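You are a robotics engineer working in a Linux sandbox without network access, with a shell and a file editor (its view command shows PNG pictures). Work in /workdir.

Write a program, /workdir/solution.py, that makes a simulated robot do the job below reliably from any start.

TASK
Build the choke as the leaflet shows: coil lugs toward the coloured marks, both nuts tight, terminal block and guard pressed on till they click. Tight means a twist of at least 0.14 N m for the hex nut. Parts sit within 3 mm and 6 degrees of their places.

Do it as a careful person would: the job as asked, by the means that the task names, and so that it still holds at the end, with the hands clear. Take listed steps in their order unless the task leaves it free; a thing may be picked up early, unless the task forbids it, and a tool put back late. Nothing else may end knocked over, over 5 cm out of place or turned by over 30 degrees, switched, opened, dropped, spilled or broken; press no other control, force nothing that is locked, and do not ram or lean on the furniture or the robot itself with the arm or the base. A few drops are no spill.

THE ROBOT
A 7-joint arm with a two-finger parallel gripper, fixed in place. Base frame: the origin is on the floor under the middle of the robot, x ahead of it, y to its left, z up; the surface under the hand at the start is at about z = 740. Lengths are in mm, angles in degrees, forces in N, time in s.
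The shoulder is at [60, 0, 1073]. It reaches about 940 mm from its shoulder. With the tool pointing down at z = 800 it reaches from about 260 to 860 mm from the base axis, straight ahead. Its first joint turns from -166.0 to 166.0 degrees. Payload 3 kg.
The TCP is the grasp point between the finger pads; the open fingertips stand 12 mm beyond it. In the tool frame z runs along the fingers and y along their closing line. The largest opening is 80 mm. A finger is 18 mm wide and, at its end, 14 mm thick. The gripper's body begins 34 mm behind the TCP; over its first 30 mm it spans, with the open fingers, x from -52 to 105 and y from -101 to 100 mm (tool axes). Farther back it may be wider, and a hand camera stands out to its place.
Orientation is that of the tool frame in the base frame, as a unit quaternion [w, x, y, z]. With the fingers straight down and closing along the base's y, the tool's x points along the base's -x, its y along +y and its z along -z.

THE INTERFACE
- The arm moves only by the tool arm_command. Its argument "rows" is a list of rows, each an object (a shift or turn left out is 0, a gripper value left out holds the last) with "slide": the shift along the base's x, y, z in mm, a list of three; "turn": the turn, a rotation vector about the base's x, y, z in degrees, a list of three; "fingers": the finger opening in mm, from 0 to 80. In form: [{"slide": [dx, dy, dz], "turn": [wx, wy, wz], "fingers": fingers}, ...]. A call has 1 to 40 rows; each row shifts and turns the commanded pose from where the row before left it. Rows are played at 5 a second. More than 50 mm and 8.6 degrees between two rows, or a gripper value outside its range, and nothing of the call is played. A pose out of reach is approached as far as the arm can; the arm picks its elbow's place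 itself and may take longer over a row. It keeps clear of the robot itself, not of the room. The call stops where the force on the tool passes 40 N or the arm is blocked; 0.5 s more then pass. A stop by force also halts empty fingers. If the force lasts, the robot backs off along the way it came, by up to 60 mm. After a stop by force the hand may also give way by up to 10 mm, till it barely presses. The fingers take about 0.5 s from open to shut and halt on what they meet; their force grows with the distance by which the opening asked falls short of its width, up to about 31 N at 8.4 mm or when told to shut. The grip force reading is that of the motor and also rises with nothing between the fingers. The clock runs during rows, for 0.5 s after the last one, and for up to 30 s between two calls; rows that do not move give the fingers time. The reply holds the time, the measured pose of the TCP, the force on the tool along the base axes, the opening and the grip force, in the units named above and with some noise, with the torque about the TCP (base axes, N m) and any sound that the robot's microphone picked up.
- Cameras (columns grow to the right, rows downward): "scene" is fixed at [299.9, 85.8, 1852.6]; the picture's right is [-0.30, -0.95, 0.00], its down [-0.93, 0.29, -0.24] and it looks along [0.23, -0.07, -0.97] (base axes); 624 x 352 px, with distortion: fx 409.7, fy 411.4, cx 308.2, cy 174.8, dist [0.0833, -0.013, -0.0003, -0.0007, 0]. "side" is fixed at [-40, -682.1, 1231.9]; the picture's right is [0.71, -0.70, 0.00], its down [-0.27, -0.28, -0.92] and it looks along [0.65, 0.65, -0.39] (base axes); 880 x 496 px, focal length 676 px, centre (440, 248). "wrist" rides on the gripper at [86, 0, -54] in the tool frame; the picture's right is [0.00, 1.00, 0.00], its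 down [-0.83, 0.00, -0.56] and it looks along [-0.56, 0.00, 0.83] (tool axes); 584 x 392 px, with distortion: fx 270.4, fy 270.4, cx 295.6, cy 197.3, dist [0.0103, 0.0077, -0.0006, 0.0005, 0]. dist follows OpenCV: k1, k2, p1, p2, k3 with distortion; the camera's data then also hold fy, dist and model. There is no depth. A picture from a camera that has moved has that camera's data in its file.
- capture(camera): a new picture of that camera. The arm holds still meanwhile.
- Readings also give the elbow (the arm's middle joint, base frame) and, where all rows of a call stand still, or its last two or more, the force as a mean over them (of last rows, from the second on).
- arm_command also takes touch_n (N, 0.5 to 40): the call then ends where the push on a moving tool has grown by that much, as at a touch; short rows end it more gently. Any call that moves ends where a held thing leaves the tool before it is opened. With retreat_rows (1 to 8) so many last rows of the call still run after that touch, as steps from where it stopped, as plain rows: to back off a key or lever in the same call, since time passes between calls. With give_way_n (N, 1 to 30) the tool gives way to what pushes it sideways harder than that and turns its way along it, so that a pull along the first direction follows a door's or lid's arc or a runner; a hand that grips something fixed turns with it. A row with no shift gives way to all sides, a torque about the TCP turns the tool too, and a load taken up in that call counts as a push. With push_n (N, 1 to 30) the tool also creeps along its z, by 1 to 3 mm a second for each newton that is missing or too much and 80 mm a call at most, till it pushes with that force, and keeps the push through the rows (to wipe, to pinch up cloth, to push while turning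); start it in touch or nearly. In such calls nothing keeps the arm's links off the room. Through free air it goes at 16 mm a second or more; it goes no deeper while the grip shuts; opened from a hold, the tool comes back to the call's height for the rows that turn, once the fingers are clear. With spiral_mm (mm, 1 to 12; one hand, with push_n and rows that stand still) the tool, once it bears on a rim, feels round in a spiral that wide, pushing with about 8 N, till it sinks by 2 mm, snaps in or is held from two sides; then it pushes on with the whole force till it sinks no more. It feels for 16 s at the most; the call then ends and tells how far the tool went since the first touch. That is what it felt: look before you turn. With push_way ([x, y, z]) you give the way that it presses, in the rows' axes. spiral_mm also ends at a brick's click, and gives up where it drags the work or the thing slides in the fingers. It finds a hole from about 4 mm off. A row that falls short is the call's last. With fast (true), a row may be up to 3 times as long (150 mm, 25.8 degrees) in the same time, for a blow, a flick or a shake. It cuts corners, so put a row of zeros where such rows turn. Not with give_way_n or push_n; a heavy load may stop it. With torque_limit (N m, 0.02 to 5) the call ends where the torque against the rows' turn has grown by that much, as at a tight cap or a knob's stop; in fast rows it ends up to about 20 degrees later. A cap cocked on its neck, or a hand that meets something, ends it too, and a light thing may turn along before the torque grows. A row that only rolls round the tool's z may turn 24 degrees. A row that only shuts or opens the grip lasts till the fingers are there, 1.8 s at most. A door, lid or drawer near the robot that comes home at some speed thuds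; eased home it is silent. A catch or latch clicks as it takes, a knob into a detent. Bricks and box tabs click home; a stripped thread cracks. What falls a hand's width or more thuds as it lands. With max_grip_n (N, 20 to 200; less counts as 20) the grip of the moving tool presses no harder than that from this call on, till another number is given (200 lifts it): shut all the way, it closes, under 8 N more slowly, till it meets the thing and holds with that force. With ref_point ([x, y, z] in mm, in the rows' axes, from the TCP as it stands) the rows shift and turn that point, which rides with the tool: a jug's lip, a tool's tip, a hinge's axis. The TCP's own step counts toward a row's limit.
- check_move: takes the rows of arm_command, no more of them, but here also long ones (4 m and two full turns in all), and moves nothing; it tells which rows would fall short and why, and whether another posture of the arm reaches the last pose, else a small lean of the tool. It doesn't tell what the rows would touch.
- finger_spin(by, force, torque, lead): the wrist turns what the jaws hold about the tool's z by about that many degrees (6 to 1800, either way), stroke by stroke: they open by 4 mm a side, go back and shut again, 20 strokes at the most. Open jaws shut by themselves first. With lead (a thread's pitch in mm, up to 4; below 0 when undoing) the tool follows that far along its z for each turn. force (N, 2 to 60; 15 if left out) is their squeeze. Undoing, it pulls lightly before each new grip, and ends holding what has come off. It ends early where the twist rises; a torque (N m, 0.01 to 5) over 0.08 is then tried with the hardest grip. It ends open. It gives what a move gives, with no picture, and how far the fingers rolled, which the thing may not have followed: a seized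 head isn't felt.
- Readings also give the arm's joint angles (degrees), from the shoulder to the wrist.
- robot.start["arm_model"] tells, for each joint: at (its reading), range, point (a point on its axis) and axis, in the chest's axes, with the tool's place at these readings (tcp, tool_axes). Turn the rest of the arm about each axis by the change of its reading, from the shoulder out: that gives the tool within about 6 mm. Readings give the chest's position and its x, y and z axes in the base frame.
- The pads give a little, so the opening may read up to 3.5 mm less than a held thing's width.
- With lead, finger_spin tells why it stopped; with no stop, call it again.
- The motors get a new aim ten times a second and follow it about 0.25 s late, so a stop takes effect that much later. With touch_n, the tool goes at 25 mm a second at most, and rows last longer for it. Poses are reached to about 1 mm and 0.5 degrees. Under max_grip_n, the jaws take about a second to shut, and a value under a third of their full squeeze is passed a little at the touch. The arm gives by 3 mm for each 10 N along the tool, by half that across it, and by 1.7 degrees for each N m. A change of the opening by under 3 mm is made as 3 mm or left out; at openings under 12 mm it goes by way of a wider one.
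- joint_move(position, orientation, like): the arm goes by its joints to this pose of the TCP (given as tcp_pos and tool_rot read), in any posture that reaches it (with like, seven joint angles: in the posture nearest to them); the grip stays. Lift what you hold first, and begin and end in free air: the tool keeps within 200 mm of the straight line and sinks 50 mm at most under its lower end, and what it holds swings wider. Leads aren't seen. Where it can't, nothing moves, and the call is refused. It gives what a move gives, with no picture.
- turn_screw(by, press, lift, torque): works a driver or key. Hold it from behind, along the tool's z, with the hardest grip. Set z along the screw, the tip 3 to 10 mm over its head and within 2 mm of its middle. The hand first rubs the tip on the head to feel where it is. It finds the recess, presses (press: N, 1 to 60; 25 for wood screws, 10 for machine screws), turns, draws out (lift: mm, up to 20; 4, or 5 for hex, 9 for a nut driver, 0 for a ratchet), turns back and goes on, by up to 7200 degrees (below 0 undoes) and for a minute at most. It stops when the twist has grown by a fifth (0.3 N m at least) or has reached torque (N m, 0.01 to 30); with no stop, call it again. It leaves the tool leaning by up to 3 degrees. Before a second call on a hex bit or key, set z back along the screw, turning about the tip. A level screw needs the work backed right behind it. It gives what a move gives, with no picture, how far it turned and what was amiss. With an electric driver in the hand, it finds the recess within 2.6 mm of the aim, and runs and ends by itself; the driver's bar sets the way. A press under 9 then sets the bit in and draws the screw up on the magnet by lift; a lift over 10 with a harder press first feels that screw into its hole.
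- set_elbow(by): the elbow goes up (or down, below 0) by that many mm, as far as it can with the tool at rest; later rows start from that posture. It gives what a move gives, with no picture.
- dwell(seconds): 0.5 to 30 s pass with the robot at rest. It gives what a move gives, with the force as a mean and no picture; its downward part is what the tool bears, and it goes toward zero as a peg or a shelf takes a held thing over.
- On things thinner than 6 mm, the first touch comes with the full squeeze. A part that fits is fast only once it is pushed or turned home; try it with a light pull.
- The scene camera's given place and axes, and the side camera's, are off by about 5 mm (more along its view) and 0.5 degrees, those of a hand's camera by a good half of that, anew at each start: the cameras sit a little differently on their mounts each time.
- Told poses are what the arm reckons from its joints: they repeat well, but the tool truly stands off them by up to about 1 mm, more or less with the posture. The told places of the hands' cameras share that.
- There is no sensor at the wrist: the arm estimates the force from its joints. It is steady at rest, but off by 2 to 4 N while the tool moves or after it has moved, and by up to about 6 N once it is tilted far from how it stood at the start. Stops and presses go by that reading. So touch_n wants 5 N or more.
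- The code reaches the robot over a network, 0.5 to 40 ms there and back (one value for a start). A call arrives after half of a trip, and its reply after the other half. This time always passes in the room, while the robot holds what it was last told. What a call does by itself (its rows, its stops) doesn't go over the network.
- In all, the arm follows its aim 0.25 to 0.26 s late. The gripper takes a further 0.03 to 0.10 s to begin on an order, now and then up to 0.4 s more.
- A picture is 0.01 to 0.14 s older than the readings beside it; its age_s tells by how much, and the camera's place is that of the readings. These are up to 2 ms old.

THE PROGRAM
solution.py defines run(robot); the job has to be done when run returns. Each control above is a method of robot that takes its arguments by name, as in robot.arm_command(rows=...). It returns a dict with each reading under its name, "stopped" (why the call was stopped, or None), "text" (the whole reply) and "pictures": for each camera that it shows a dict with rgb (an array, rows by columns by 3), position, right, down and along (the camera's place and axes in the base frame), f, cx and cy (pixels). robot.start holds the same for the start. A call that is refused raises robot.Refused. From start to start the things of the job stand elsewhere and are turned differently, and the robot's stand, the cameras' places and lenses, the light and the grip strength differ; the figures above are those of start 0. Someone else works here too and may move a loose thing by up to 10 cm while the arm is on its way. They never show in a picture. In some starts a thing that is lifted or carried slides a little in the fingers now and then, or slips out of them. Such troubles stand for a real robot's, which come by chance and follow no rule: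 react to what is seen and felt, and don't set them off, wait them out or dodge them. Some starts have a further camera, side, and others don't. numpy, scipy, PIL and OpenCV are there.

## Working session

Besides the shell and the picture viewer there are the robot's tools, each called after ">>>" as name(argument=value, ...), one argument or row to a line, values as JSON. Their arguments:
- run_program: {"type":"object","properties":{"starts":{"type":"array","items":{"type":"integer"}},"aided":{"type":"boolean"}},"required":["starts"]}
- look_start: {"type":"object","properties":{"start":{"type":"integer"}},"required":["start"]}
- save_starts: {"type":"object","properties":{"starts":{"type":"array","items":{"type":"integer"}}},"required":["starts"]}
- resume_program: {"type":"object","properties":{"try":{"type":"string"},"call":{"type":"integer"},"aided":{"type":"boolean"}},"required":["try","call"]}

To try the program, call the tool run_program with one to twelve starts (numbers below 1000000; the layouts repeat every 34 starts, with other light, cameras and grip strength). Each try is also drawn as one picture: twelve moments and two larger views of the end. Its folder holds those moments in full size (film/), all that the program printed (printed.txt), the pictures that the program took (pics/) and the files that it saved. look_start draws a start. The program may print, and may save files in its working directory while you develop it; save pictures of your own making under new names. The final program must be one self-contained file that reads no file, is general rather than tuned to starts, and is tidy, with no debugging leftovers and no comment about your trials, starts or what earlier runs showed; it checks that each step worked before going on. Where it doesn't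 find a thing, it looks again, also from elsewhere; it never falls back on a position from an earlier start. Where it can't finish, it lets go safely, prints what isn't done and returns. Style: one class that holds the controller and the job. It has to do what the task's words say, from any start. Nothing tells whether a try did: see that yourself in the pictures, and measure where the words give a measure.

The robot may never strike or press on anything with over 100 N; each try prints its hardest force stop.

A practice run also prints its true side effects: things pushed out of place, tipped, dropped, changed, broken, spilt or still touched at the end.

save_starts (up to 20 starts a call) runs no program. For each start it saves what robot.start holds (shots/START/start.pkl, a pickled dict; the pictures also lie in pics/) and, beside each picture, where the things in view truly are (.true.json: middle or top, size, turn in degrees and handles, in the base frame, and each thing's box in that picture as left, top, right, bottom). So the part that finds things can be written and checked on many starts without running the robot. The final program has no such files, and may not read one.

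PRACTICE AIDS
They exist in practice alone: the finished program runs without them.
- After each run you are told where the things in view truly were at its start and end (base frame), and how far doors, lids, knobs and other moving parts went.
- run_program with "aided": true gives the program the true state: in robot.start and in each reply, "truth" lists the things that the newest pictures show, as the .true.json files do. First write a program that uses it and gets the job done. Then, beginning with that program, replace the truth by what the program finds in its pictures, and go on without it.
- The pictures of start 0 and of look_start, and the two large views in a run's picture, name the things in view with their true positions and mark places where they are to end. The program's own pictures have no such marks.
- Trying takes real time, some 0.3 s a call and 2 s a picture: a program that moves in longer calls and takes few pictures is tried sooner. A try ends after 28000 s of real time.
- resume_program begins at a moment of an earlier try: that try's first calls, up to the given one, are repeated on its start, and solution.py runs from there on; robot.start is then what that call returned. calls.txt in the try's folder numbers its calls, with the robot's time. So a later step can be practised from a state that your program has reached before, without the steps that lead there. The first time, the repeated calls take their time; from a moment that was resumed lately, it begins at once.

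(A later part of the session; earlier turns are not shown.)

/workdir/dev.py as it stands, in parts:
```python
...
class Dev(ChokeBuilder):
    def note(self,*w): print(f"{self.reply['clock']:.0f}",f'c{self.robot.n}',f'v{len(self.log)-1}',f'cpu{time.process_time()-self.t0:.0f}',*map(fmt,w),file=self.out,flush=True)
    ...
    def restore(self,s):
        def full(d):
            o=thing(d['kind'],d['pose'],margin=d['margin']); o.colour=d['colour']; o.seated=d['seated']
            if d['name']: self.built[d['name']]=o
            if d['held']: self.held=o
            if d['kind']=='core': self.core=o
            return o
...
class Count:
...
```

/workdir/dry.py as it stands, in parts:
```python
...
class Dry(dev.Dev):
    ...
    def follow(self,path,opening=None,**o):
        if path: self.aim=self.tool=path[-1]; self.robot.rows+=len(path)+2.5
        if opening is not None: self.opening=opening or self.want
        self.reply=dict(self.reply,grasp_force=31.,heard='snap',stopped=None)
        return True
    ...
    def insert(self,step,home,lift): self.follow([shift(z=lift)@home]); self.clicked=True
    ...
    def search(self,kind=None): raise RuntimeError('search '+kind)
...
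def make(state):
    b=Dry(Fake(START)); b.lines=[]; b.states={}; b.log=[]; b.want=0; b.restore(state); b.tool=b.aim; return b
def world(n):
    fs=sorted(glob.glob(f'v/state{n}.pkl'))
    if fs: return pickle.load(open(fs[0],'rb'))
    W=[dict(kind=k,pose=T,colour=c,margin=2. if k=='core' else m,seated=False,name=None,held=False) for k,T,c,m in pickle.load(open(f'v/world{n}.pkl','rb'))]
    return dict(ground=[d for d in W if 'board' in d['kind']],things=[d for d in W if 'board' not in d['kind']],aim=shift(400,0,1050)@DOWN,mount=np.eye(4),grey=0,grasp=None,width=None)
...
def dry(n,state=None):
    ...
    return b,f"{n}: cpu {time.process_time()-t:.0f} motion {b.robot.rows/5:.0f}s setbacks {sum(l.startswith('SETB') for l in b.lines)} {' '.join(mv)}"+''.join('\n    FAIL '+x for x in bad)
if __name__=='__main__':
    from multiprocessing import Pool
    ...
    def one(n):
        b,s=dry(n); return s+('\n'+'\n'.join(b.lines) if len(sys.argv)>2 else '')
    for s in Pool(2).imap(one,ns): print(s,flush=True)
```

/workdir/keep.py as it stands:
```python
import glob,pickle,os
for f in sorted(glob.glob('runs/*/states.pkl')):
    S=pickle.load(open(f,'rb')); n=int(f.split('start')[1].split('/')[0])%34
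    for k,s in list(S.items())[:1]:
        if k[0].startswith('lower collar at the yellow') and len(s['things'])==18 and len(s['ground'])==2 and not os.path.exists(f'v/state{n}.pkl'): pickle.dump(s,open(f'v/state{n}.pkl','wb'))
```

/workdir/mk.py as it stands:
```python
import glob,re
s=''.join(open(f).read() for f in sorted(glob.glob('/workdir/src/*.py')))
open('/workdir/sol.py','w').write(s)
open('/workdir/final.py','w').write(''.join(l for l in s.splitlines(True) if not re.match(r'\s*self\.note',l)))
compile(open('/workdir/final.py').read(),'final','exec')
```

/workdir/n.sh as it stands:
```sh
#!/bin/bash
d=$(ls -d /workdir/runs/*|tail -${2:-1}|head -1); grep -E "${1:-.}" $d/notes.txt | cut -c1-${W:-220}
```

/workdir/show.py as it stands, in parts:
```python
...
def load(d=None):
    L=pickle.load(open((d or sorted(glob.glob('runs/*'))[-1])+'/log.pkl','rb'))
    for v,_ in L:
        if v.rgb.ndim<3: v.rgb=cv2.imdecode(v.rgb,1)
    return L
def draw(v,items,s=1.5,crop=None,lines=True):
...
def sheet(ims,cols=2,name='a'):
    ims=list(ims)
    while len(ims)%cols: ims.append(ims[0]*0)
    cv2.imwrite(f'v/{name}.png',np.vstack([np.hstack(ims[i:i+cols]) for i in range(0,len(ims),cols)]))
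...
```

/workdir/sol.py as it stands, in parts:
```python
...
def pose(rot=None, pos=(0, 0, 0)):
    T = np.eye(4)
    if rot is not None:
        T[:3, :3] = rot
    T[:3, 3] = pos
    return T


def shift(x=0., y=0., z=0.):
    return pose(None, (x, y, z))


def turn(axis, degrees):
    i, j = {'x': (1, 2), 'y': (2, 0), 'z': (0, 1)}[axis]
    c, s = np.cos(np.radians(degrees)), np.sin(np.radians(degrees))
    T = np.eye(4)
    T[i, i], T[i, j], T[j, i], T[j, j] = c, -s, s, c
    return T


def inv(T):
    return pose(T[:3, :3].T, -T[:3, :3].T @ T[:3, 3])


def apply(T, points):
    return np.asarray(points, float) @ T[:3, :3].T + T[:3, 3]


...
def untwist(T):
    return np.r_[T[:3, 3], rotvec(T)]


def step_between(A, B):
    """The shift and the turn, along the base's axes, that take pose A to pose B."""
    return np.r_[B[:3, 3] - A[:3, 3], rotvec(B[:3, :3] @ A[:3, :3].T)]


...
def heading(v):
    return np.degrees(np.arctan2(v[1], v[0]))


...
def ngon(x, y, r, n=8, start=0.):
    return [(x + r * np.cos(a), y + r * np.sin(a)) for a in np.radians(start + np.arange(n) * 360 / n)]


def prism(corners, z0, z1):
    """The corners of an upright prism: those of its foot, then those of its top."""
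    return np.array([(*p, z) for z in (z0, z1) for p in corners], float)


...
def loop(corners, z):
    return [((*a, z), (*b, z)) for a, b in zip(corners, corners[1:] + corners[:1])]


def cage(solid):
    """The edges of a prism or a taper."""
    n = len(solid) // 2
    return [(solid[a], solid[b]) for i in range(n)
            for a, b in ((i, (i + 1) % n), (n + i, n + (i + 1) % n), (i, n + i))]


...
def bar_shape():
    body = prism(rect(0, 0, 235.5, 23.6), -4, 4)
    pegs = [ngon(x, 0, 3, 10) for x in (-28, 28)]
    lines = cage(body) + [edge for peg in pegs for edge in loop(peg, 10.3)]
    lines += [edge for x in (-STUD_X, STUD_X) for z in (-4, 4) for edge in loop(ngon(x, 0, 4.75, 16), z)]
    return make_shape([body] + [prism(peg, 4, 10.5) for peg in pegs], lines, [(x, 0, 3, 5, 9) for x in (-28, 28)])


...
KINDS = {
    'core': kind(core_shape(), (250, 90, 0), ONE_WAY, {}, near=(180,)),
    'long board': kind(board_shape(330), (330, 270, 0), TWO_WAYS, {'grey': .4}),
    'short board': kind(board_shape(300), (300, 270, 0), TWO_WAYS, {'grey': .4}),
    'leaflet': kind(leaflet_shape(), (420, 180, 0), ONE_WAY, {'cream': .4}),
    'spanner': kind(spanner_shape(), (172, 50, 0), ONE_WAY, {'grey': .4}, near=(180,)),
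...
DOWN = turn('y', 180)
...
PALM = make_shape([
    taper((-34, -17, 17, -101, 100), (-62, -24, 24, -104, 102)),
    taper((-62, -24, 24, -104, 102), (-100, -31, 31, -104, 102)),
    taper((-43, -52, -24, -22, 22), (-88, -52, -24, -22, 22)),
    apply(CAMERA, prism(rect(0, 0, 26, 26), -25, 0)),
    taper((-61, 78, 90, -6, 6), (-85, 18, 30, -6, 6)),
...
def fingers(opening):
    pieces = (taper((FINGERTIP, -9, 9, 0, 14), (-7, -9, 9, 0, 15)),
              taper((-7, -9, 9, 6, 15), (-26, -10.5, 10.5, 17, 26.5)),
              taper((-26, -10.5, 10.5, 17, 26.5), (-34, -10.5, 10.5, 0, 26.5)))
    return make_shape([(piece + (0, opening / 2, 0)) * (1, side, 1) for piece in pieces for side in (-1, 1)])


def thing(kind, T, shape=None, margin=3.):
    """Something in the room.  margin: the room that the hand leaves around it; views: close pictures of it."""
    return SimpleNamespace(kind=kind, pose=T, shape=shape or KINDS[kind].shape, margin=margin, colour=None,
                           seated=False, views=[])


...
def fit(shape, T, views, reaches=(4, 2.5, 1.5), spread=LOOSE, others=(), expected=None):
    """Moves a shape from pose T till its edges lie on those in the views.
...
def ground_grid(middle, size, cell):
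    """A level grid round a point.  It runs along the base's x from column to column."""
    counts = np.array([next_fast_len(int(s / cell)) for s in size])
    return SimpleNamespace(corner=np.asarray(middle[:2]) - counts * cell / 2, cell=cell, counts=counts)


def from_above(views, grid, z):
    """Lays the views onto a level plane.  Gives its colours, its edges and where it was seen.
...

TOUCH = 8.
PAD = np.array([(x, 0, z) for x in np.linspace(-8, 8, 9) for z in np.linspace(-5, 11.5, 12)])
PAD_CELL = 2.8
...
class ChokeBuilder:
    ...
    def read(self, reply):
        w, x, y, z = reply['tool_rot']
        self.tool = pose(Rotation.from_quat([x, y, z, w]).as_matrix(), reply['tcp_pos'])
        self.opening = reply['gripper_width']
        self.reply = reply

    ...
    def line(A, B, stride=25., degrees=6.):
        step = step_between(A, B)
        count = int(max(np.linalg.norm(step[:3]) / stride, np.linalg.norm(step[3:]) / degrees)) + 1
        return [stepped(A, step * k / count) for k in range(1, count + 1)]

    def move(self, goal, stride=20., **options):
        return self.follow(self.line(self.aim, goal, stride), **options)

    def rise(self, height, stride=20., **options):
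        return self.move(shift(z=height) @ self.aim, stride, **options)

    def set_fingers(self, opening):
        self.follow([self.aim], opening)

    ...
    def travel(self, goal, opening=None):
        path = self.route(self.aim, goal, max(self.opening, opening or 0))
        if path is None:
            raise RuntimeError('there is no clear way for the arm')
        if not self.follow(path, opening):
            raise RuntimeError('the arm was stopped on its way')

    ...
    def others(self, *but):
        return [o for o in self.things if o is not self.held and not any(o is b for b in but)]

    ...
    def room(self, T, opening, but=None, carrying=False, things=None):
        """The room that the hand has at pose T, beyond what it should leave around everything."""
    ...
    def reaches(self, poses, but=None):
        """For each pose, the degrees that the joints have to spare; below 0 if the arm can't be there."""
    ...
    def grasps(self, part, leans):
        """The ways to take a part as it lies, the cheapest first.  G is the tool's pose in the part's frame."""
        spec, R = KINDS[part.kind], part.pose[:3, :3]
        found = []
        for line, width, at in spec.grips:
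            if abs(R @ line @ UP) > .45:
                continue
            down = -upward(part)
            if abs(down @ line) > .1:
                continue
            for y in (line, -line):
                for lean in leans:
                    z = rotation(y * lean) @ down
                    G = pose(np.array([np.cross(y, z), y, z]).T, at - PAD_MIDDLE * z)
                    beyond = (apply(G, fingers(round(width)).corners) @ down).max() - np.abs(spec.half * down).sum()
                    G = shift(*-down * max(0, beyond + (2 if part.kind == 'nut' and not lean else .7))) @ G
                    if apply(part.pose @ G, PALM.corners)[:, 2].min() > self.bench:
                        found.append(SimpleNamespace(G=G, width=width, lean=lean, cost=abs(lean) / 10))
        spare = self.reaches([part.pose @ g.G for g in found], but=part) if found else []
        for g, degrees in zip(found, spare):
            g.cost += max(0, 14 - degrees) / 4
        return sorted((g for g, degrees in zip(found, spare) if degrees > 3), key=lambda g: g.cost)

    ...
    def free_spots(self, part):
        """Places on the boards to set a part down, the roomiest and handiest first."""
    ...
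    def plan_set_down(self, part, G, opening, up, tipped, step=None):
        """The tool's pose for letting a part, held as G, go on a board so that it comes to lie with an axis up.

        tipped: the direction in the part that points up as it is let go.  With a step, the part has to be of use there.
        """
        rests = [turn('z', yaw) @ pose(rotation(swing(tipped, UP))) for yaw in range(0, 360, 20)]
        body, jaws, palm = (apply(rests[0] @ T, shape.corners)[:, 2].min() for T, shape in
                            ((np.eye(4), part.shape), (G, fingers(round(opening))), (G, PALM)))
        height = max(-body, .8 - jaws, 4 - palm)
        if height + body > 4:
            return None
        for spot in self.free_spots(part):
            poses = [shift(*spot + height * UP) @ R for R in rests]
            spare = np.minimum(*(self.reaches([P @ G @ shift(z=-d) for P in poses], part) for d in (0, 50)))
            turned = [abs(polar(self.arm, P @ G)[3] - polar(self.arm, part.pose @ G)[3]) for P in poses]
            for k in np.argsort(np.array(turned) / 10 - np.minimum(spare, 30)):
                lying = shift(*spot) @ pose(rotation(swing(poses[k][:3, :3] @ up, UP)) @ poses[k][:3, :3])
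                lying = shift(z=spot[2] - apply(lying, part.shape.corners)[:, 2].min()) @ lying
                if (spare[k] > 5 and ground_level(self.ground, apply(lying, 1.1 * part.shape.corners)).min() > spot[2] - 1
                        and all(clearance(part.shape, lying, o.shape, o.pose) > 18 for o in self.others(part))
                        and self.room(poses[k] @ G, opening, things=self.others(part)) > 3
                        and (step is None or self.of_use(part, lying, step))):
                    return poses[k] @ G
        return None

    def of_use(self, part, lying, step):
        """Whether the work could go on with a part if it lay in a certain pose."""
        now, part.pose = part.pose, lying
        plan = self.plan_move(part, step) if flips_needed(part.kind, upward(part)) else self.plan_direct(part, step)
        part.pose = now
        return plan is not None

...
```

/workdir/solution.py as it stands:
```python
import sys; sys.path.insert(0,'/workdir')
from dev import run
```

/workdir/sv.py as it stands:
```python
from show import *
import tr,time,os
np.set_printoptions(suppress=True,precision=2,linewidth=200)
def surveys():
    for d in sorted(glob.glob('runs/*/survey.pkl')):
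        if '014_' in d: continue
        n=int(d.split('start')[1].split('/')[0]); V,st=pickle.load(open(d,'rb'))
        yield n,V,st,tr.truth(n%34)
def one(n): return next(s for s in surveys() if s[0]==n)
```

View /workdir/v/a.png

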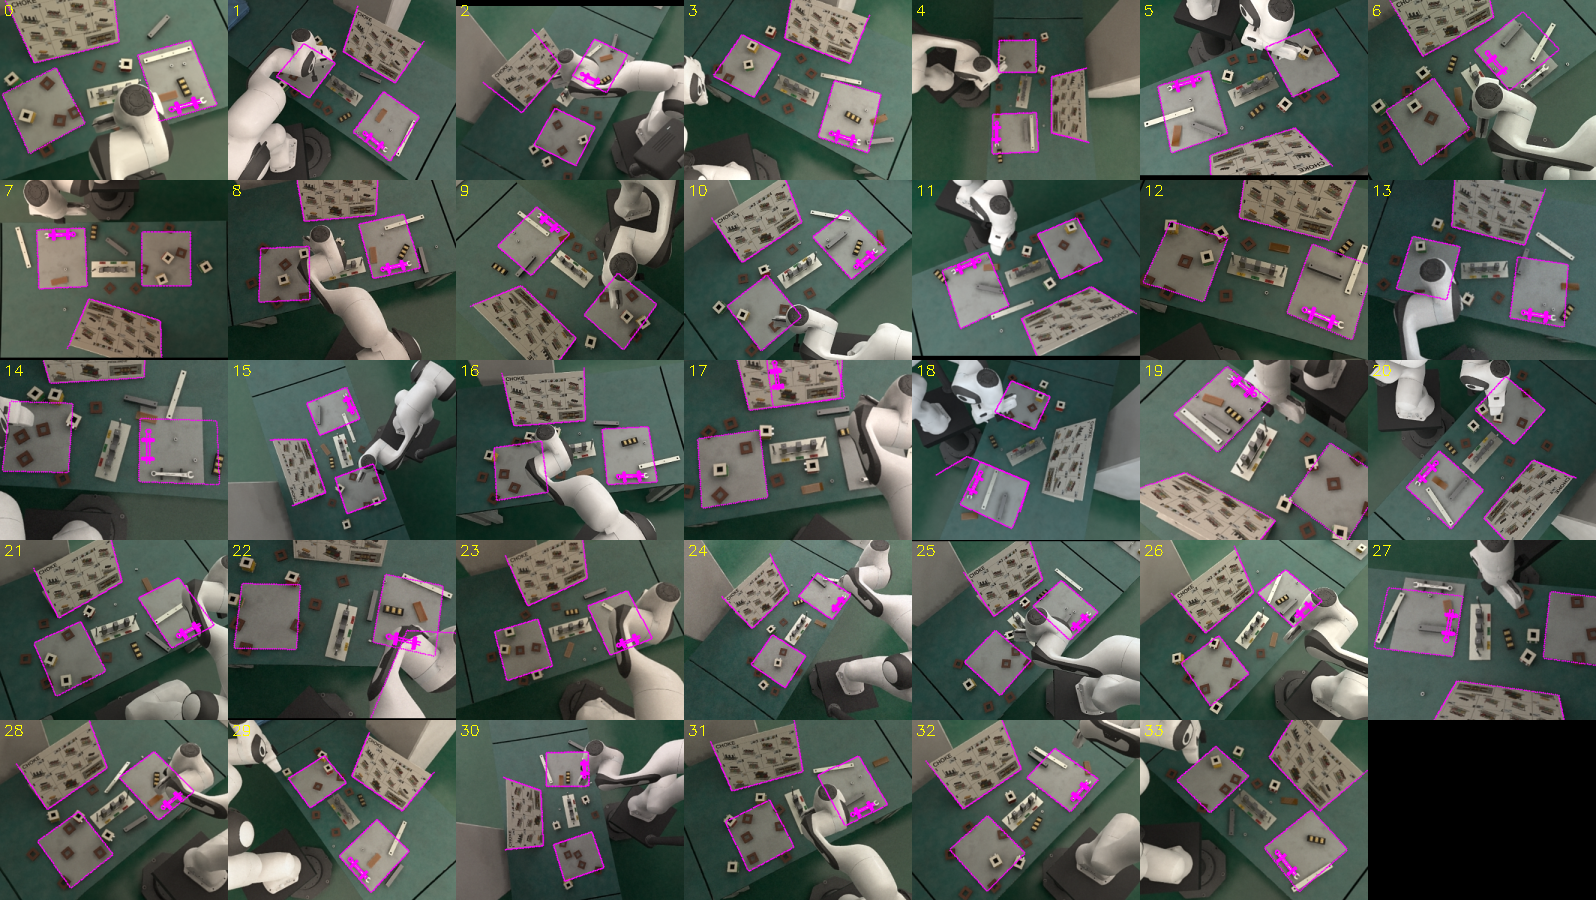

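```bash
cd /workdir
cat > ed.py <<'EOF'
def rep(old,new,f='f_control'):
    p=f'/workdir/src/{f}.py'; s=open(p).read()
    assert s.count(old)==1,(s.count(old),old[:80]); open(p,'w').write(s.replace(old,new))
def method(name,new,f='f_control'):
    """Replaces a whole method (or function) by new text."""
    import re
    p=f'/workdir/src/{f}.py'; s=open(p).read(); ind='    ' if f=='f_control' else ''
    m=re.search(rf'^{ind}def {name}\(.*?(?=^{ind}(?:def |@|# -----)|^def |^[A-Z]|\Z)',s,re.S|re.M); assert m,name
    tail='\n' if ind else '\n\n'
    open(p,'w').write(s[:m.start()]+(new.strip('\n')+'\n'+tail if new.strip() else '')+s[m.end():])
EOF
python - <<'EOF'
from ed import *
rep("""        spare = self.reaches([part.pose @ g.G for g in found], but=part) if found else []
""","""        ends = [T for g in found for T in (part.pose @ g.G, part.pose @ g.G @ shift(z=-STANDOFF))]
        spare = self.reaches(ends, but=part).reshape(-1, 2).min(1) if found else []
""")
rep("TOUCH = 8.\n","TOUCH = 8.  # N\nSTANDOFF = 55.\n")
rep("""        for spot in self.free_spots(part):
            poses =""","""        trials = 0
        for spot in self.free_spots(part):
            poses =""")
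rep("""                        and self.room(poses[k] @ G, opening, things=self.others(part)) > 3
                        and (step is None or self.of_use(part, lying, step))):
                    return poses[k] @ G
""","""                        and self.room(poses[k] @ G, opening, things=self.others(part)) > 3):
                    if step is None or self.of_use(part, lying, step):
                        return poses[k] @ G
                    trials += 1
                    if trials == 12:
                        return None
""")
EOF
python mk.py; sed -i 's/        b,s=dry(n); return s+/        import signal\n        def late(*a): raise TimeoutError\n        signal.signal(signal.SIGALRM,late); signal.alarm(70)\n        try: b,s=dry(n)\n        except TimeoutError: return f"{n}: TIMEOUT"\n        finally: signal.alarm(0)\n        return s+/' dry.py; export OMP_NUM_THREADS=1 OPENBLAS_NUM_THREADS=1; timeout 570 python dry.py all
```

```text
0: cpu 8 motion 454s setbacks 0 collar(50,0)
1: cpu 7 motion 408s setbacks 2 bar(24,-10)
    FAIL iron yoke: the yoke lies so that the hand cannot take it r=696 in core [ 93. 174.  11.] up [0. 0. 1.]
2: cpu 8 motion 406s setbacks 2 nut(13,10)
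    FAIL terminal block: there is no place to look from r=443 in core [-178.  146.   15.] up [0. 0. 1.]
3: cpu 7 motion 451s setbacks 2 coil(48,-18) guard(33,10)
    FAIL clamp bar: the bar lies so that the hand cannot take it r=775 in core [200. 173.   4.] up [0. 0. 1.]
4: cpu 8 motion 482s setbacks 0 coil(48,25) collar(50,0) nut(15,-18)
5: cpu 8 motion 416s setbacks 2 collar(50,-10)
    FAIL terminal block: the block lies so that the hand cannot take it r=654 in core [ 34. 106.   7.] up [0. 0. 1.]
6: cpu 10 motion 424s setbacks 4 coil(59,-46) guard(33,39)
    FAIL nut at the red end: the nut lies so that the hand cannot take it r=581 in core [  46. -103.   14.] up [0. 0. 1.]
    FAIL terminal block: the block lies so that the hand cannot take it r=725 in core [183.  57.   7.] up [0. 0. 1.]
7: cpu 8 motion 457s setbacks 0 nut(13,-10) block(32,10)
8: cpu 9 motion 523s setbacks 0 collar(52,-25) collar(50,0) yoke(22,32) yoke(24,-62) guard(33,10)
9: cpu 7 motion 463s setbacks 0 coil(48,0) block(32,25)
10: cpu 8 motion 461s setbacks 0 collar(50,0) bar(24,-25)
11: cpu 8 motion 474s setbacks 0 coil(48,0) bar(24,10)
12: cpu 9 motion 503s setbacks 0 nut(15,25) block(32,-32) guard(33,46)
13: cpu 7 motion 421s setbacks 2 coil(48,55)
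    FAIL clamp bar: the bar lies so that the hand cannot take it r=876 in core [388. 118.   4.] up [0. 0. 1.]
14: TIMEOUT
15: cpu 9 motion 518s setbacks 2 coil(59,-25) collar(50,0) bar(24,-18) nut(15,0) guard(33,-25)
    FAIL terminal block: the block lies so that the hand cannot take it r=614 in core [-63. 105.   7.] up [0. 0. 1.]
16: cpu 9 motion 525s setbacks 0 coil(59,-25) coil(48,0) collar(50,32) guard(33,46)
17: cpu 10 motion 459s setbacks 2 block(32,0) nut(13,10) guard(33,18)
    FAIL iron yoke: the yoke lies so that the hand cannot take it r=658 in core [179. 157.  11.] up [0. 0. 1.]
18: cpu 10 motion 433s setbacks 6 coil(48,-18) guard(33,39) block(32,-10)
    FAIL iron yoke: the yoke lies so that the hand cannot take it r=683 in core [286. 225.  19.] up [0. 0. 1.]
    FAIL clamp bar: the bar lies so that the hand cannot take it r=559 in core [304. 102.  12.] up [0. 0. 1.]
    FAIL nut at the red end: the nut lies so that the hand cannot take it r=444 in core [273. -28.  14.] up [0. 0. 1.]
19: cpu 8 motion 473s setbacks 0 nut(13,10)
20: cpu 7 motion 443s setbacks 2 coil(48,10) block(32,-18)
    FAIL nut at the red end: search nut
21: cpu 9 motion 484s setbacks 1 collar(50,39) block(32,18)
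22: cpu 9 motion 506s setbacks 2 coil(59,25) yoke(22,-32) yoke(24,-62) bar(24,18) nut(15,32)
    FAIL upper collar at the red mark: search collar
23: cpu 10 motion 470s setbacks 2 nut(13,10) nut(13,-18) guard(33,10)
    FAIL terminal block: the block lies so that the hand cannot take it r=601 in core [ 42. 101.   7.] up [0. 0. 1.]
24: cpu 8 motion 448s setbacks 0 nut(13,-10)
25: cpu 10 motion 504s setbacks 2 coil(48,0) collar(50,25) collar(50,-10) nut(13,18) guard(33,-18)
    FAIL terminal block: the block lies so that the hand cannot take it r=659 in core [-87. 245.  13.] up [0. 0. 1.]
26: cpu 9 motion 463s setbacks 2 coil(59,-25) nut(13,-25) guard(33,10)
    FAIL upper collar at the red mark: the collar lies so that the hand cannot take it r=835 in core [-268.  275.    6.] up [0. 0. 1.]
27: cpu 9 motion 442s setbacks 4 coil(59,18) nut(13,-10)
    FAIL terminal block: the block lies so that the hand cannot take it r=535 in core [ -36. -122.    7.] up [0. 0. 1.]
    FAIL terminal guard: the guard lies so that the hand cannot take it r=456 in core [ 92. 139.  15.] up [0. 0. 1.]
28: cpu 7 motion 412s setbacks 4 nut(15,32) guard(33,-18)
    FAIL upper collar at the red mark: search collar
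    FAIL clamp bar: the bar lies so that the hand cannot take it r=619 in core [146. 131.   9.] up [0. 0. 1.]
29: cpu 9 motion 506s setbacks 0 yoke(22,32) yoke(24,62) nut(15,18)
30: cpu 8 motion 418s setbacks 2 nut(15,-32)
    FAIL terminal block: the block lies so that the hand cannot take it r=568 in core [256. -29.  14.] up [0. 0. 1.]
31: cpu 9 motion 520s setbacks 2 coil(48,-10) collar(50,0) nut(13,0) nut(13,0) guard(33,25)
    FAIL clamp bar: the bar lies so that the hand cannot take it r=770 in core [ 161. -277.   11.] up [0. 0. 1.]
32: cpu 9 motion 452s setbacks 2 coil(48,0) nut(15,25)
    FAIL terminal block: the block lies so that the hand cannot take it r=328 in core [  -1. -110.    7.] up [0. 0. 1.]
33: cpu 8 motion 461s setbacks 0 collar(50,0) nut(13,10)
```

```bash
cd /workdir && cat > plot.py <<'EOF'
from dry import *
from show import sheet
def plot(b,kinds,label,hand=None,size=300,span=620):
    o=next(o for o in b.things if o.kind in kinds and not o.seated); c=o.pose[:2,3]; s=size/span
    im=np.full((size,size,3),255,np.uint8)
    px=lambda P:(((P[:,:2]-c)@np.array([[0,-1],[-1,0]]))*s+size/2).round().astype(np.int32)
    for t in b.ground[1:]+b.things:
        col=(0,0,255) if t.kind in kinds and not t.seated else (190,190,190) if 'board' in t.kind else (0,140,0) if t.kind=='leaflet' else (60,60,60)
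        for so in t.shape.solids: cv2.polylines(im,[cv2.convexHull(px(apply(t.pose,so)))],True,col,1)
    for T in hand or []:
        for so in PALM.solids[:4]+fingers(0).solids[:2]: cv2.polylines(im,[cv2.convexHull(px(apply(T,so)))],True,(255,120,0),1)
    cv2.circle(im,tuple(px(np.array([[60,0]]))[0]),int(795*s),(200,160,255),1); cv2.circle(im,tuple(px(np.array([[60,0]]))[0]),int(260*s),(200,160,255),1)
    cv2.putText(im,label,(3,14),0,.45,(0,0,0),1); cv2.rectangle(im,(0,0),(size,size),0); return im
if __name__=='__main__':
    sheet([plot(make(world(int(a.split(':')[0]))),a.split(':')[1:],a,size=260) for a in sys.argv[1:]],6)
EOF
python plot.py 1:yoke 3:bar 5:block 6:block 13:bar 14:coil 15:block 17:yoke 18:yoke:bar 23:block 25:block 26:collar 27:block:guard 28:bar 30:block 31:bar 32:block 6:nut
```

```text
(no output)
```

View /workdir/v/a.png

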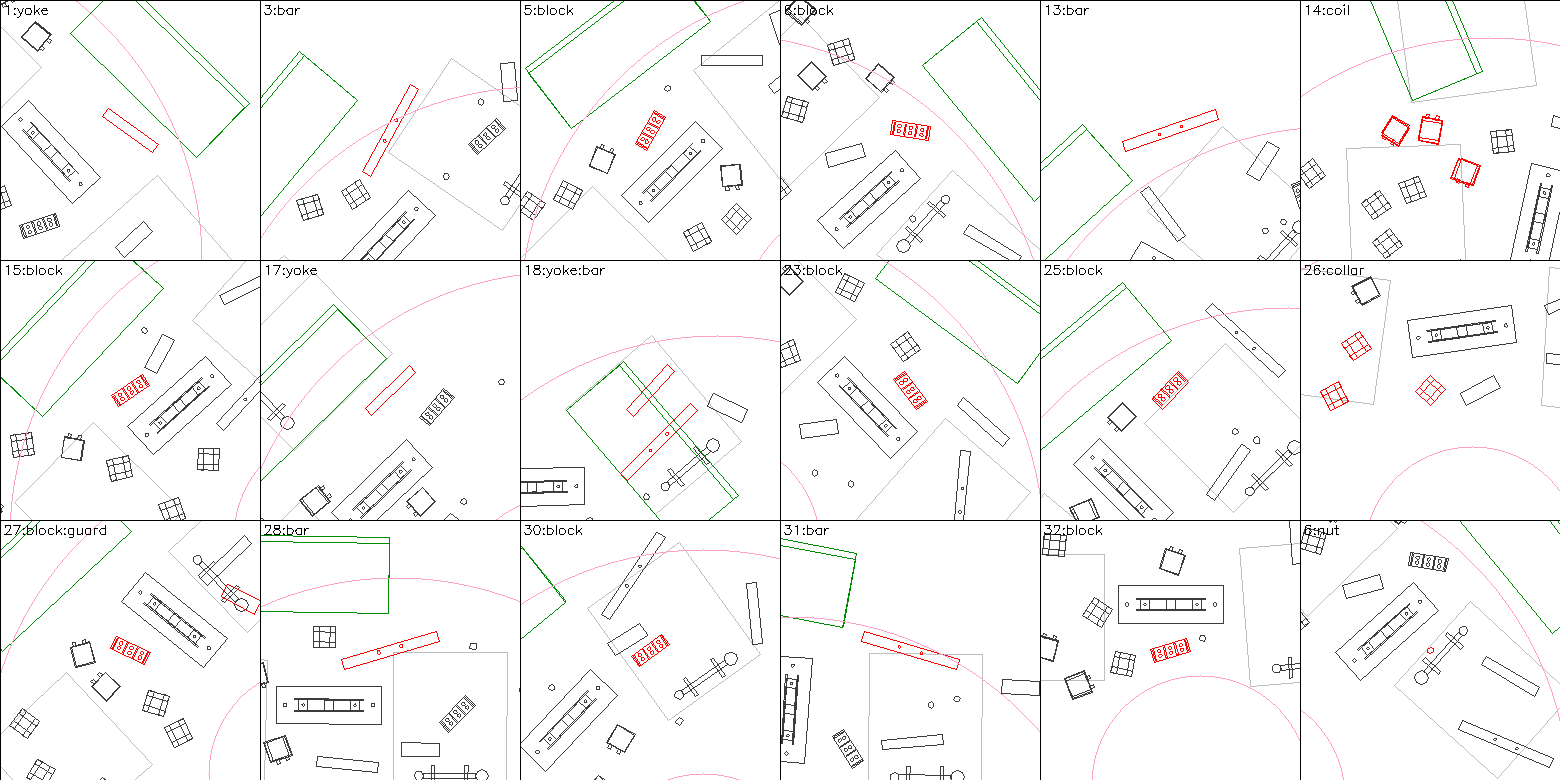

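```bash
cd /workdir && cat > x.py <<'EOF'
import sys; sys.path.insert(0,'/workdir')
from dev import *
def run(robot):
    b=Dev(Count(robot)); b.out=open('notes.txt','w'); b.log=[]; b.states={}; b.t0=time.process_time()
    aim=b.aim; b.restore(pickle.load(open('/workdir/v/state0.pkl','rb'))); b.aim=aim
    def where(kind,near):
        T=[t for t in robot.capture(camera='wrist')['truth'] if t['name'].endswith(kind)]
        t=min(T,key=lambda t:np.linalg.norm(np.array(t['centre'])-near)) if T else None
        return t and (t['centre'],t['yaw'],t['tilt'])
    def drag(kind,opening,lean,move,spin,force,yaw=90):
        try:
            o=next(o for o in b.things if o.kind==kind)
            top=apply(o.pose,(0,0,o.shape.high[2] if kind!='bar' else 4))
            best=None
            for flip in (0,180):
              for sg in (1,-1):
                R=turn('z',heading(o.pose[:3,0])+yaw+flip)@DOWN@turn('y',sg*lean)
                low=apply(R,fingers(opening).corners); low=low[low[:,2]<low[:,2].min()+.1].mean(0)
                T=shift(*top-low)@R; sp=b.reaches([T])[0]
                if b.room(T,opening,but=o)>0 and (best is None or sp>best[0]): best=(sp,T)
            T=best[1]
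            b.travel(shift(z=50)@T,80); w0=where(kind,top); b.set_fingers(opening)
            b.move(shift(z=6)@T); b.move(shift(z=-6)@T,2,touch_n=6); z0=b.tool[2,3]-T[2,3]
            p0=b.tool.copy(); d=o.pose[:3,:3]@np.array([*move,0.])
            b.follow(b.line(b.aim,shift(*d+b.aim[:3,3])@turn('z',spin)@pose(b.aim[:3,:3]),5,4),push_n=force,push_way=[0,0,-1])
            f=b.reply['ft_force']; b.aim=b.tool; moved=step_between(p0,b.tool); b.rise(50); b.set_fingers(80); w1=where(kind,top+d)
            b.note('drag',kind,opening,lean,force,'touch',z0,'tool',moved,f,w0,w1)
            if w1: o.pose=shift(*np.array(w1[0])-w0[0]+o.pose[:3,3])@turn('z',w1[1]-w0[1])@pose(o.pose[:3,:3])
        except Exception: traceback.print_exc(file=b.out)
    drag('block',13,0,(0,40),0,8)
    drag('block',13,0,(0,-40),30,8)
    drag('guard',30,0,(0,-30),0,8)
    drag('guard',30,0,(0,0),30,12)
    drag('bar',0,0,(0,30),0,10,0)
    drag('bar',0,45,(0,-30),0,10)
    drag('yoke',50,40,(0,30),0,12)
    b.out.close()
EOF
cp x.py solution.py
```

```text
(no output)
```

>>> run_program(
  starts=[0],
  aided=true,
)

```text
start 0: the program ran to its end; ended at 70 s after 54 calls; force stops 1, the hardest at 46 N; side effects: none; picture: runs/017_start0/film.png
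truly, at the start (base frame, mm): choke core middle [562.0, -36.0, 808.0], turned -95.0 degrees; insulating collar middle [515.0, 238.0, 752.0], turned -23.0 degrees; insulating collar middle [710.0, -7.0, 744.0], turned -35.0 degrees; choke coil middle [573.0, 368.0, 771.0], turned 147.0 degrees; insulating collar middle [531.0, 163.0, 752.0], turned 11.0 degrees; insulating collar middle [409.0, 324.0, 748.0], turned 14.0 degrees; choke coil middle [749.0, 392.0, 767.0], turned -153.0 degrees; insulating collar middle [425.0, 4.0, 744.0], turned -130.0 degrees; insulating collar middle [699.0, 249.0, 752.0], turned 122.0 degrees; choke coil middle [670.0, -123.0, 763.0], turned 159.0 degrees; iron yoke middle [813.0, -345.0, 751.0], turned 120.0 degrees; clamp bar middle [663.0, -335.0, 755.0], turned -91.0 degrees; hex nut middle [604.0, -331.0, 754.0], turned -14.0 degrees; hex nut middle [596.0, -392.0, 754.0], turned 98.0 degrees; terminal block middle [491.0, -350.0, 760.0], turned 3.0 degrees; terminal guard middle [472.0, -260.0, 755.0], turned -91.0 degrees
truly, at the end (base frame, mm): choke core middle [562.0, -36.0, 808.0], turned -95.0 degrees; insulating collar middle [515.0, 238.0, 752.0], turned -23.0 degrees; insulating collar middle [710.0, -7.0, 744.0], turned -35.0 degrees; choke coil middle [573.0, 368.0, 771.0], turned 147.0 degrees; insulating collar middle [531.0, 163.0, 752.0], turned 11.0 degrees; insulating collar middle [409.0, 324.0, 748.0], turned 14.0 degrees; choke coil middle [749.0, 392.0, 767.0], turned -153.0 degrees; insulating collar middle [425.0, 4.0, 744.0], turned -130.0 degrees; insulating collar middle [699.0, 249.0, 752.0], turned 122.0 degrees; choke coil middle [670.0, -123.0, 763.0], turned 159.0 degrees; iron yoke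 middle [796.0, -356.0, 751.0], turned 127.0 degrees; clamp bar middle [639.0, -335.0, 755.0], turned -88.0 degrees; hex nut middle [604.0, -331.0, 754.0], turned -14.0 degrees; hex nut middle [596.0, -392.0, 754.0], turned 98.0 degrees; terminal block middle [494.0, -356.0, 760.0], turned 28.0 degrees; terminal guard middle [472.0, -259.0, 755.0], turned -90.0 degrees
```

```bash
cd /workdir && W=300 ./n.sh | grep -v 'as much as was asked' | sed -E 's/  +/ /g'
```

```text
13 c7 v-1 cpu0 drag block 13 0 8 touch 0.99 tool [-1.9 37.4 0.2 -0.32 -0.17 -0.08] (-0.60 -5.90 9.90) ((491.00 -350.00 760.00) 3.00 0) ((491.00 -320.00 760.00) 3.00 0)
23 c14 v-1 cpu0 drag block 13 0 8 touch 1.29 tool [ 3.4 -38.7 -0.3 -0.03 0. 29.97] (-0.20 3.50 5.80) ((491.00 -320.00 760.00) 3.00 0) ((494.00 -356.00 760.00) 28.00 0)
30 c19 v-1 cpu0 stop stopped in row 3: the force on the tool passed its limit at 46 N (the readings are from after the stop); the commanded pose is now the measured one [ 478.3 -260.7 775.6] (0.30 -0.30 0.80) (-33.80 25.30 1.60 137.10 -1.90 17.50 -28.60)
32 c21 v-1 cpu0 drag guard 30 0 8 touch -0.84 tool [ 7. -0.9 0.1 -0. -0.11 -0. ] (0.30 -0.30 0.80) ((472.00 -259.00 755.00) -91.00 0) ((473.00 -259.00 755.00) -91.00 0)
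42 c27 v-1 cpu0 stop None [ 473. -259.6 819.5] (-0.90 -1.40 0.70) (-42.60 18.10 9.30 139.40 -7.10 23.00 -55.10)
43 c28 v-1 cpu0 drag guard 30 0 12 touch -0.74 tool [ 2.6 -1.6 -0.1 -0.03 -0.12 29.83] (1.50 1.90 13.50) ((473.00 -259.00 755.00) -91.00 0) ((472.00 -259.00 755.00) -90.00 0)
55 c34 v-1 cpu1 stop None [ 632. -332.5 811.8] (0.70 -0.50 -1.30) (-18.30 40.80 -13.00 100.40 13.30 40.30 52.50)
56 c35 v-1 cpu1 drag bar 0 0 10 touch -0.58 tool [-26.6 -0.3 -0.2 -0.25 -0.4 -0. ] (4.00 -2.60 10.10) ((663.00 -335.00 755.00) -91.00 0) ((639.00 -335.00 755.00) -88.00 0)
Traceback (most recent call last):
 File "solution.py", line 22, in drag
 b.travel(shift(z=50)@T,80); w0=where(kind,top); b.set_fingers(opening)
 ~~~~~~~~^^^^^^^^^^^^^^^^^^
 File "/workdir/sol.py", line 853, in travel
 raise RuntimeError('there is no clear way for the arm')
RuntimeError: there is no clear way for the arm
69 c41 v-1 cpu2 stop None [ 787.1 -359.7 818.4] (2.60 0.70 -2.40) (-53.20 67.10 34.70 69.00 10.40 34.80 -80.50)
70 c42 v-1 cpu2 drag yoke 50 40 12 touch -0.89 tool [-22.7 -14.3 0.2 0.13 -0.34 -0.11] (2.60 4.60 15.30) ((813.00 -345.00 751.00) 120.00 0) ((796.00 -356.00 751.00) 127.00 0)
```

```bash
cd /workdir; head -8 runs/016_start14/notes.txt | cut -c1-120; python - <<'EOF'
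from show import *
import dry
L=load('runs/016_start14'); V=[v for v,_ in L[:11]]
s=dry.world(14); g=ground_grid((450,-50),(1000,1500),2); m=from_above(V,g,748); im=m.colours[:,:,::-1].clip(0,255).astype(np.uint8).copy()
for d in s['ground']+s['things']:
    for p in ((apply(d['pose'],KINDS[d['kind']].shape.points)[:,:2]-g.corner)/g.cell).round().astype(int):
        if (p>=0).all() and (p<g.counts).all(): im[p[1],p[0]]=(255,255,0)
cv2.imwrite('v/a.png',np.rot90(im[::-1]))
EOF
```

```text
3 c2 v0 cpu1 found core None [ 426.05 -115.01  740.      0.      0.    168.15] 0.80 0.18
24 c22 v10 cpu2 found long board None [426.96 198.94 740.     0.    -0.     2.42] 0.29 0.11
24 c22 v10 cpu2 found short board None [857.48  55.13 740.    -0.     0.    98.15] 0.29 0.15
24 c22 v10 cpu3 found leaflet None [ 896.99  262.45  740.     -0.      0.   -157.33] 0.33 0.12
24 c22 v10 cpu4 found spanner None [ 340.83 -370.39  739.99   -0.     -0.    -88.47] 0.38 0.28
43 c32 v15 cpu5 calibrated [-0.86 -3.96 -3.22 -0.07  0.03  0.14] [ 421.68 -119.59  740.47   -0.02    0.15  167.96] 0.72
43 c32 v15 cpu6 found coil yellow [631.3  139.71 767.82   6.66   8.4   79.91] 0.68 1.02
43 c32 v15 cpu6 found coil green [ 630.95  223.33  767.57   -7.69    5.53 -121.91] 0.70 1.08
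```

View /workdir/v/a.png

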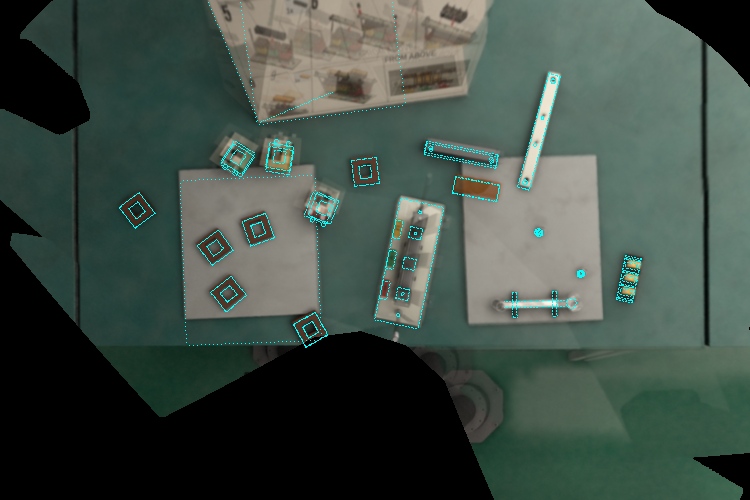

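```bash
cd /workdir && python - <<'EOF'
from ed import *
rep("""    lines = cage(body) + [edge for peg in pegs for edge in loop(peg, 10.3)]
""","""    lines = cage(body) + [edge for peg in pegs for z in (4.1, 10) for edge in loop(peg, z)]
    lines += [edge for x in (-28, 28) for edge in loop(ngon(x, 0, 2.1, 10), 11)]
""",'b_parts')
rep("prism(peg, 4, 10.5)","prism(peg, 4, 10)",'b_parts')
EOF
python mk.py; python - <<'EOF'
from show import *
import json
np.set_printoptions(suppress=True,precision=2,linewidth=200)
for d in ('runs/016_start32','runs/016_start0'):
    L=load(d); ages=[json.load(open(f)).get('age_s') for f in sorted(glob.glob(d+'/pics/*wrist.json'))]; print(len(L),len(ages))
    for i,(v,items) in enumerate(L):
        h=[t for t in items if t[2]]
        if h and h[0][0]=='bar':
            O=[thing(k,T) for k,T,hh in items if not hh and k!='core' and 'board' not in k]; C=next(T for k,T,_ in items if k=='core')
            v.blockers=[]; sp=(3,1,3,1,5,1); g=fit(KINDS['bar'].shape,h[0][1],[v],(8,5,3,2,1.5),sp)
            v.blockers=[thing('bar',g.pose)]
            f=fit(KINDS['core'].shape,C,[v],spread=(10,10,.7,.15,.15,3),others=O)
            print(i,ages[i+len(ages)-len(L)] if ages else '',untwist(inv(C)@f.pose),round(f.share,2),round(f.proof),'bar in tool',(inv(v.tool)@g.pose)[:3,3],round(g.share,2))
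L=load('runs/016_start32'); ims=[]
for i in (101,102):
    v,items=L[i]; ims.append(draw(v,[(k,T if not h else fit(KINDS['bar'].shape,T,[v],(8,5,3,2,1.5),(3,1,3,1,5,1)).pose) for k,T,h in items if 'board' not in k],s=1.5))
sheet(ims)
EOF
```

```text
154 155
101 0.025 [ 0.2  -0.02 -0.11  0.02 -0.02 -0.11] 0.89 79 bar in tool [ 0.98  0.44 10.4 ] 0.68
102 0.04 [-0.75  1.88  0.27  0.03  0.02  0.57] 0.71 55 bar in tool [ 0.76  0.38 10.56] 0.63
103 0.045 [0. 0. 0. 0. 0. 0.] 0.0 0 bar in tool [ 0.91  0.42 13.33] 0.68
104 0.044 [ 0.06  0.23 -0.11  0.02 -0.   -0.1 ] 0.91 83 bar in tool [-1.48  0.38 13.82] 0.57
105 0.035 [-0.17  0.9   0.63  0.02  0.04 -0.13] 0.73 59 bar in tool [ 0.85  0.43 13.17] 0.63
106 0.04 [-0.45  0.14 -0.   -0.    0.    0.02] 0.98 55 bar in tool [ 0.81  0.45 13.19] 0.65
132 133
80 0.032 [ 0.19 -0.17 -0.08  0.06 -0.03 -0.12] 0.91 80 bar in tool [-0.83  0.29  8.29] 0.72
81 0.038 [ 0.04 -0.08  0.65  0.08  0.05 -0.65] 0.74 59 bar in tool [-0.81  0.14  8.28] 0.66
82 0.044 [-0.01 -0.1  -0.   -0.    0.   -0.25] 0.0 0 bar in tool [-0.8   0.22  8.28] 0.73
```

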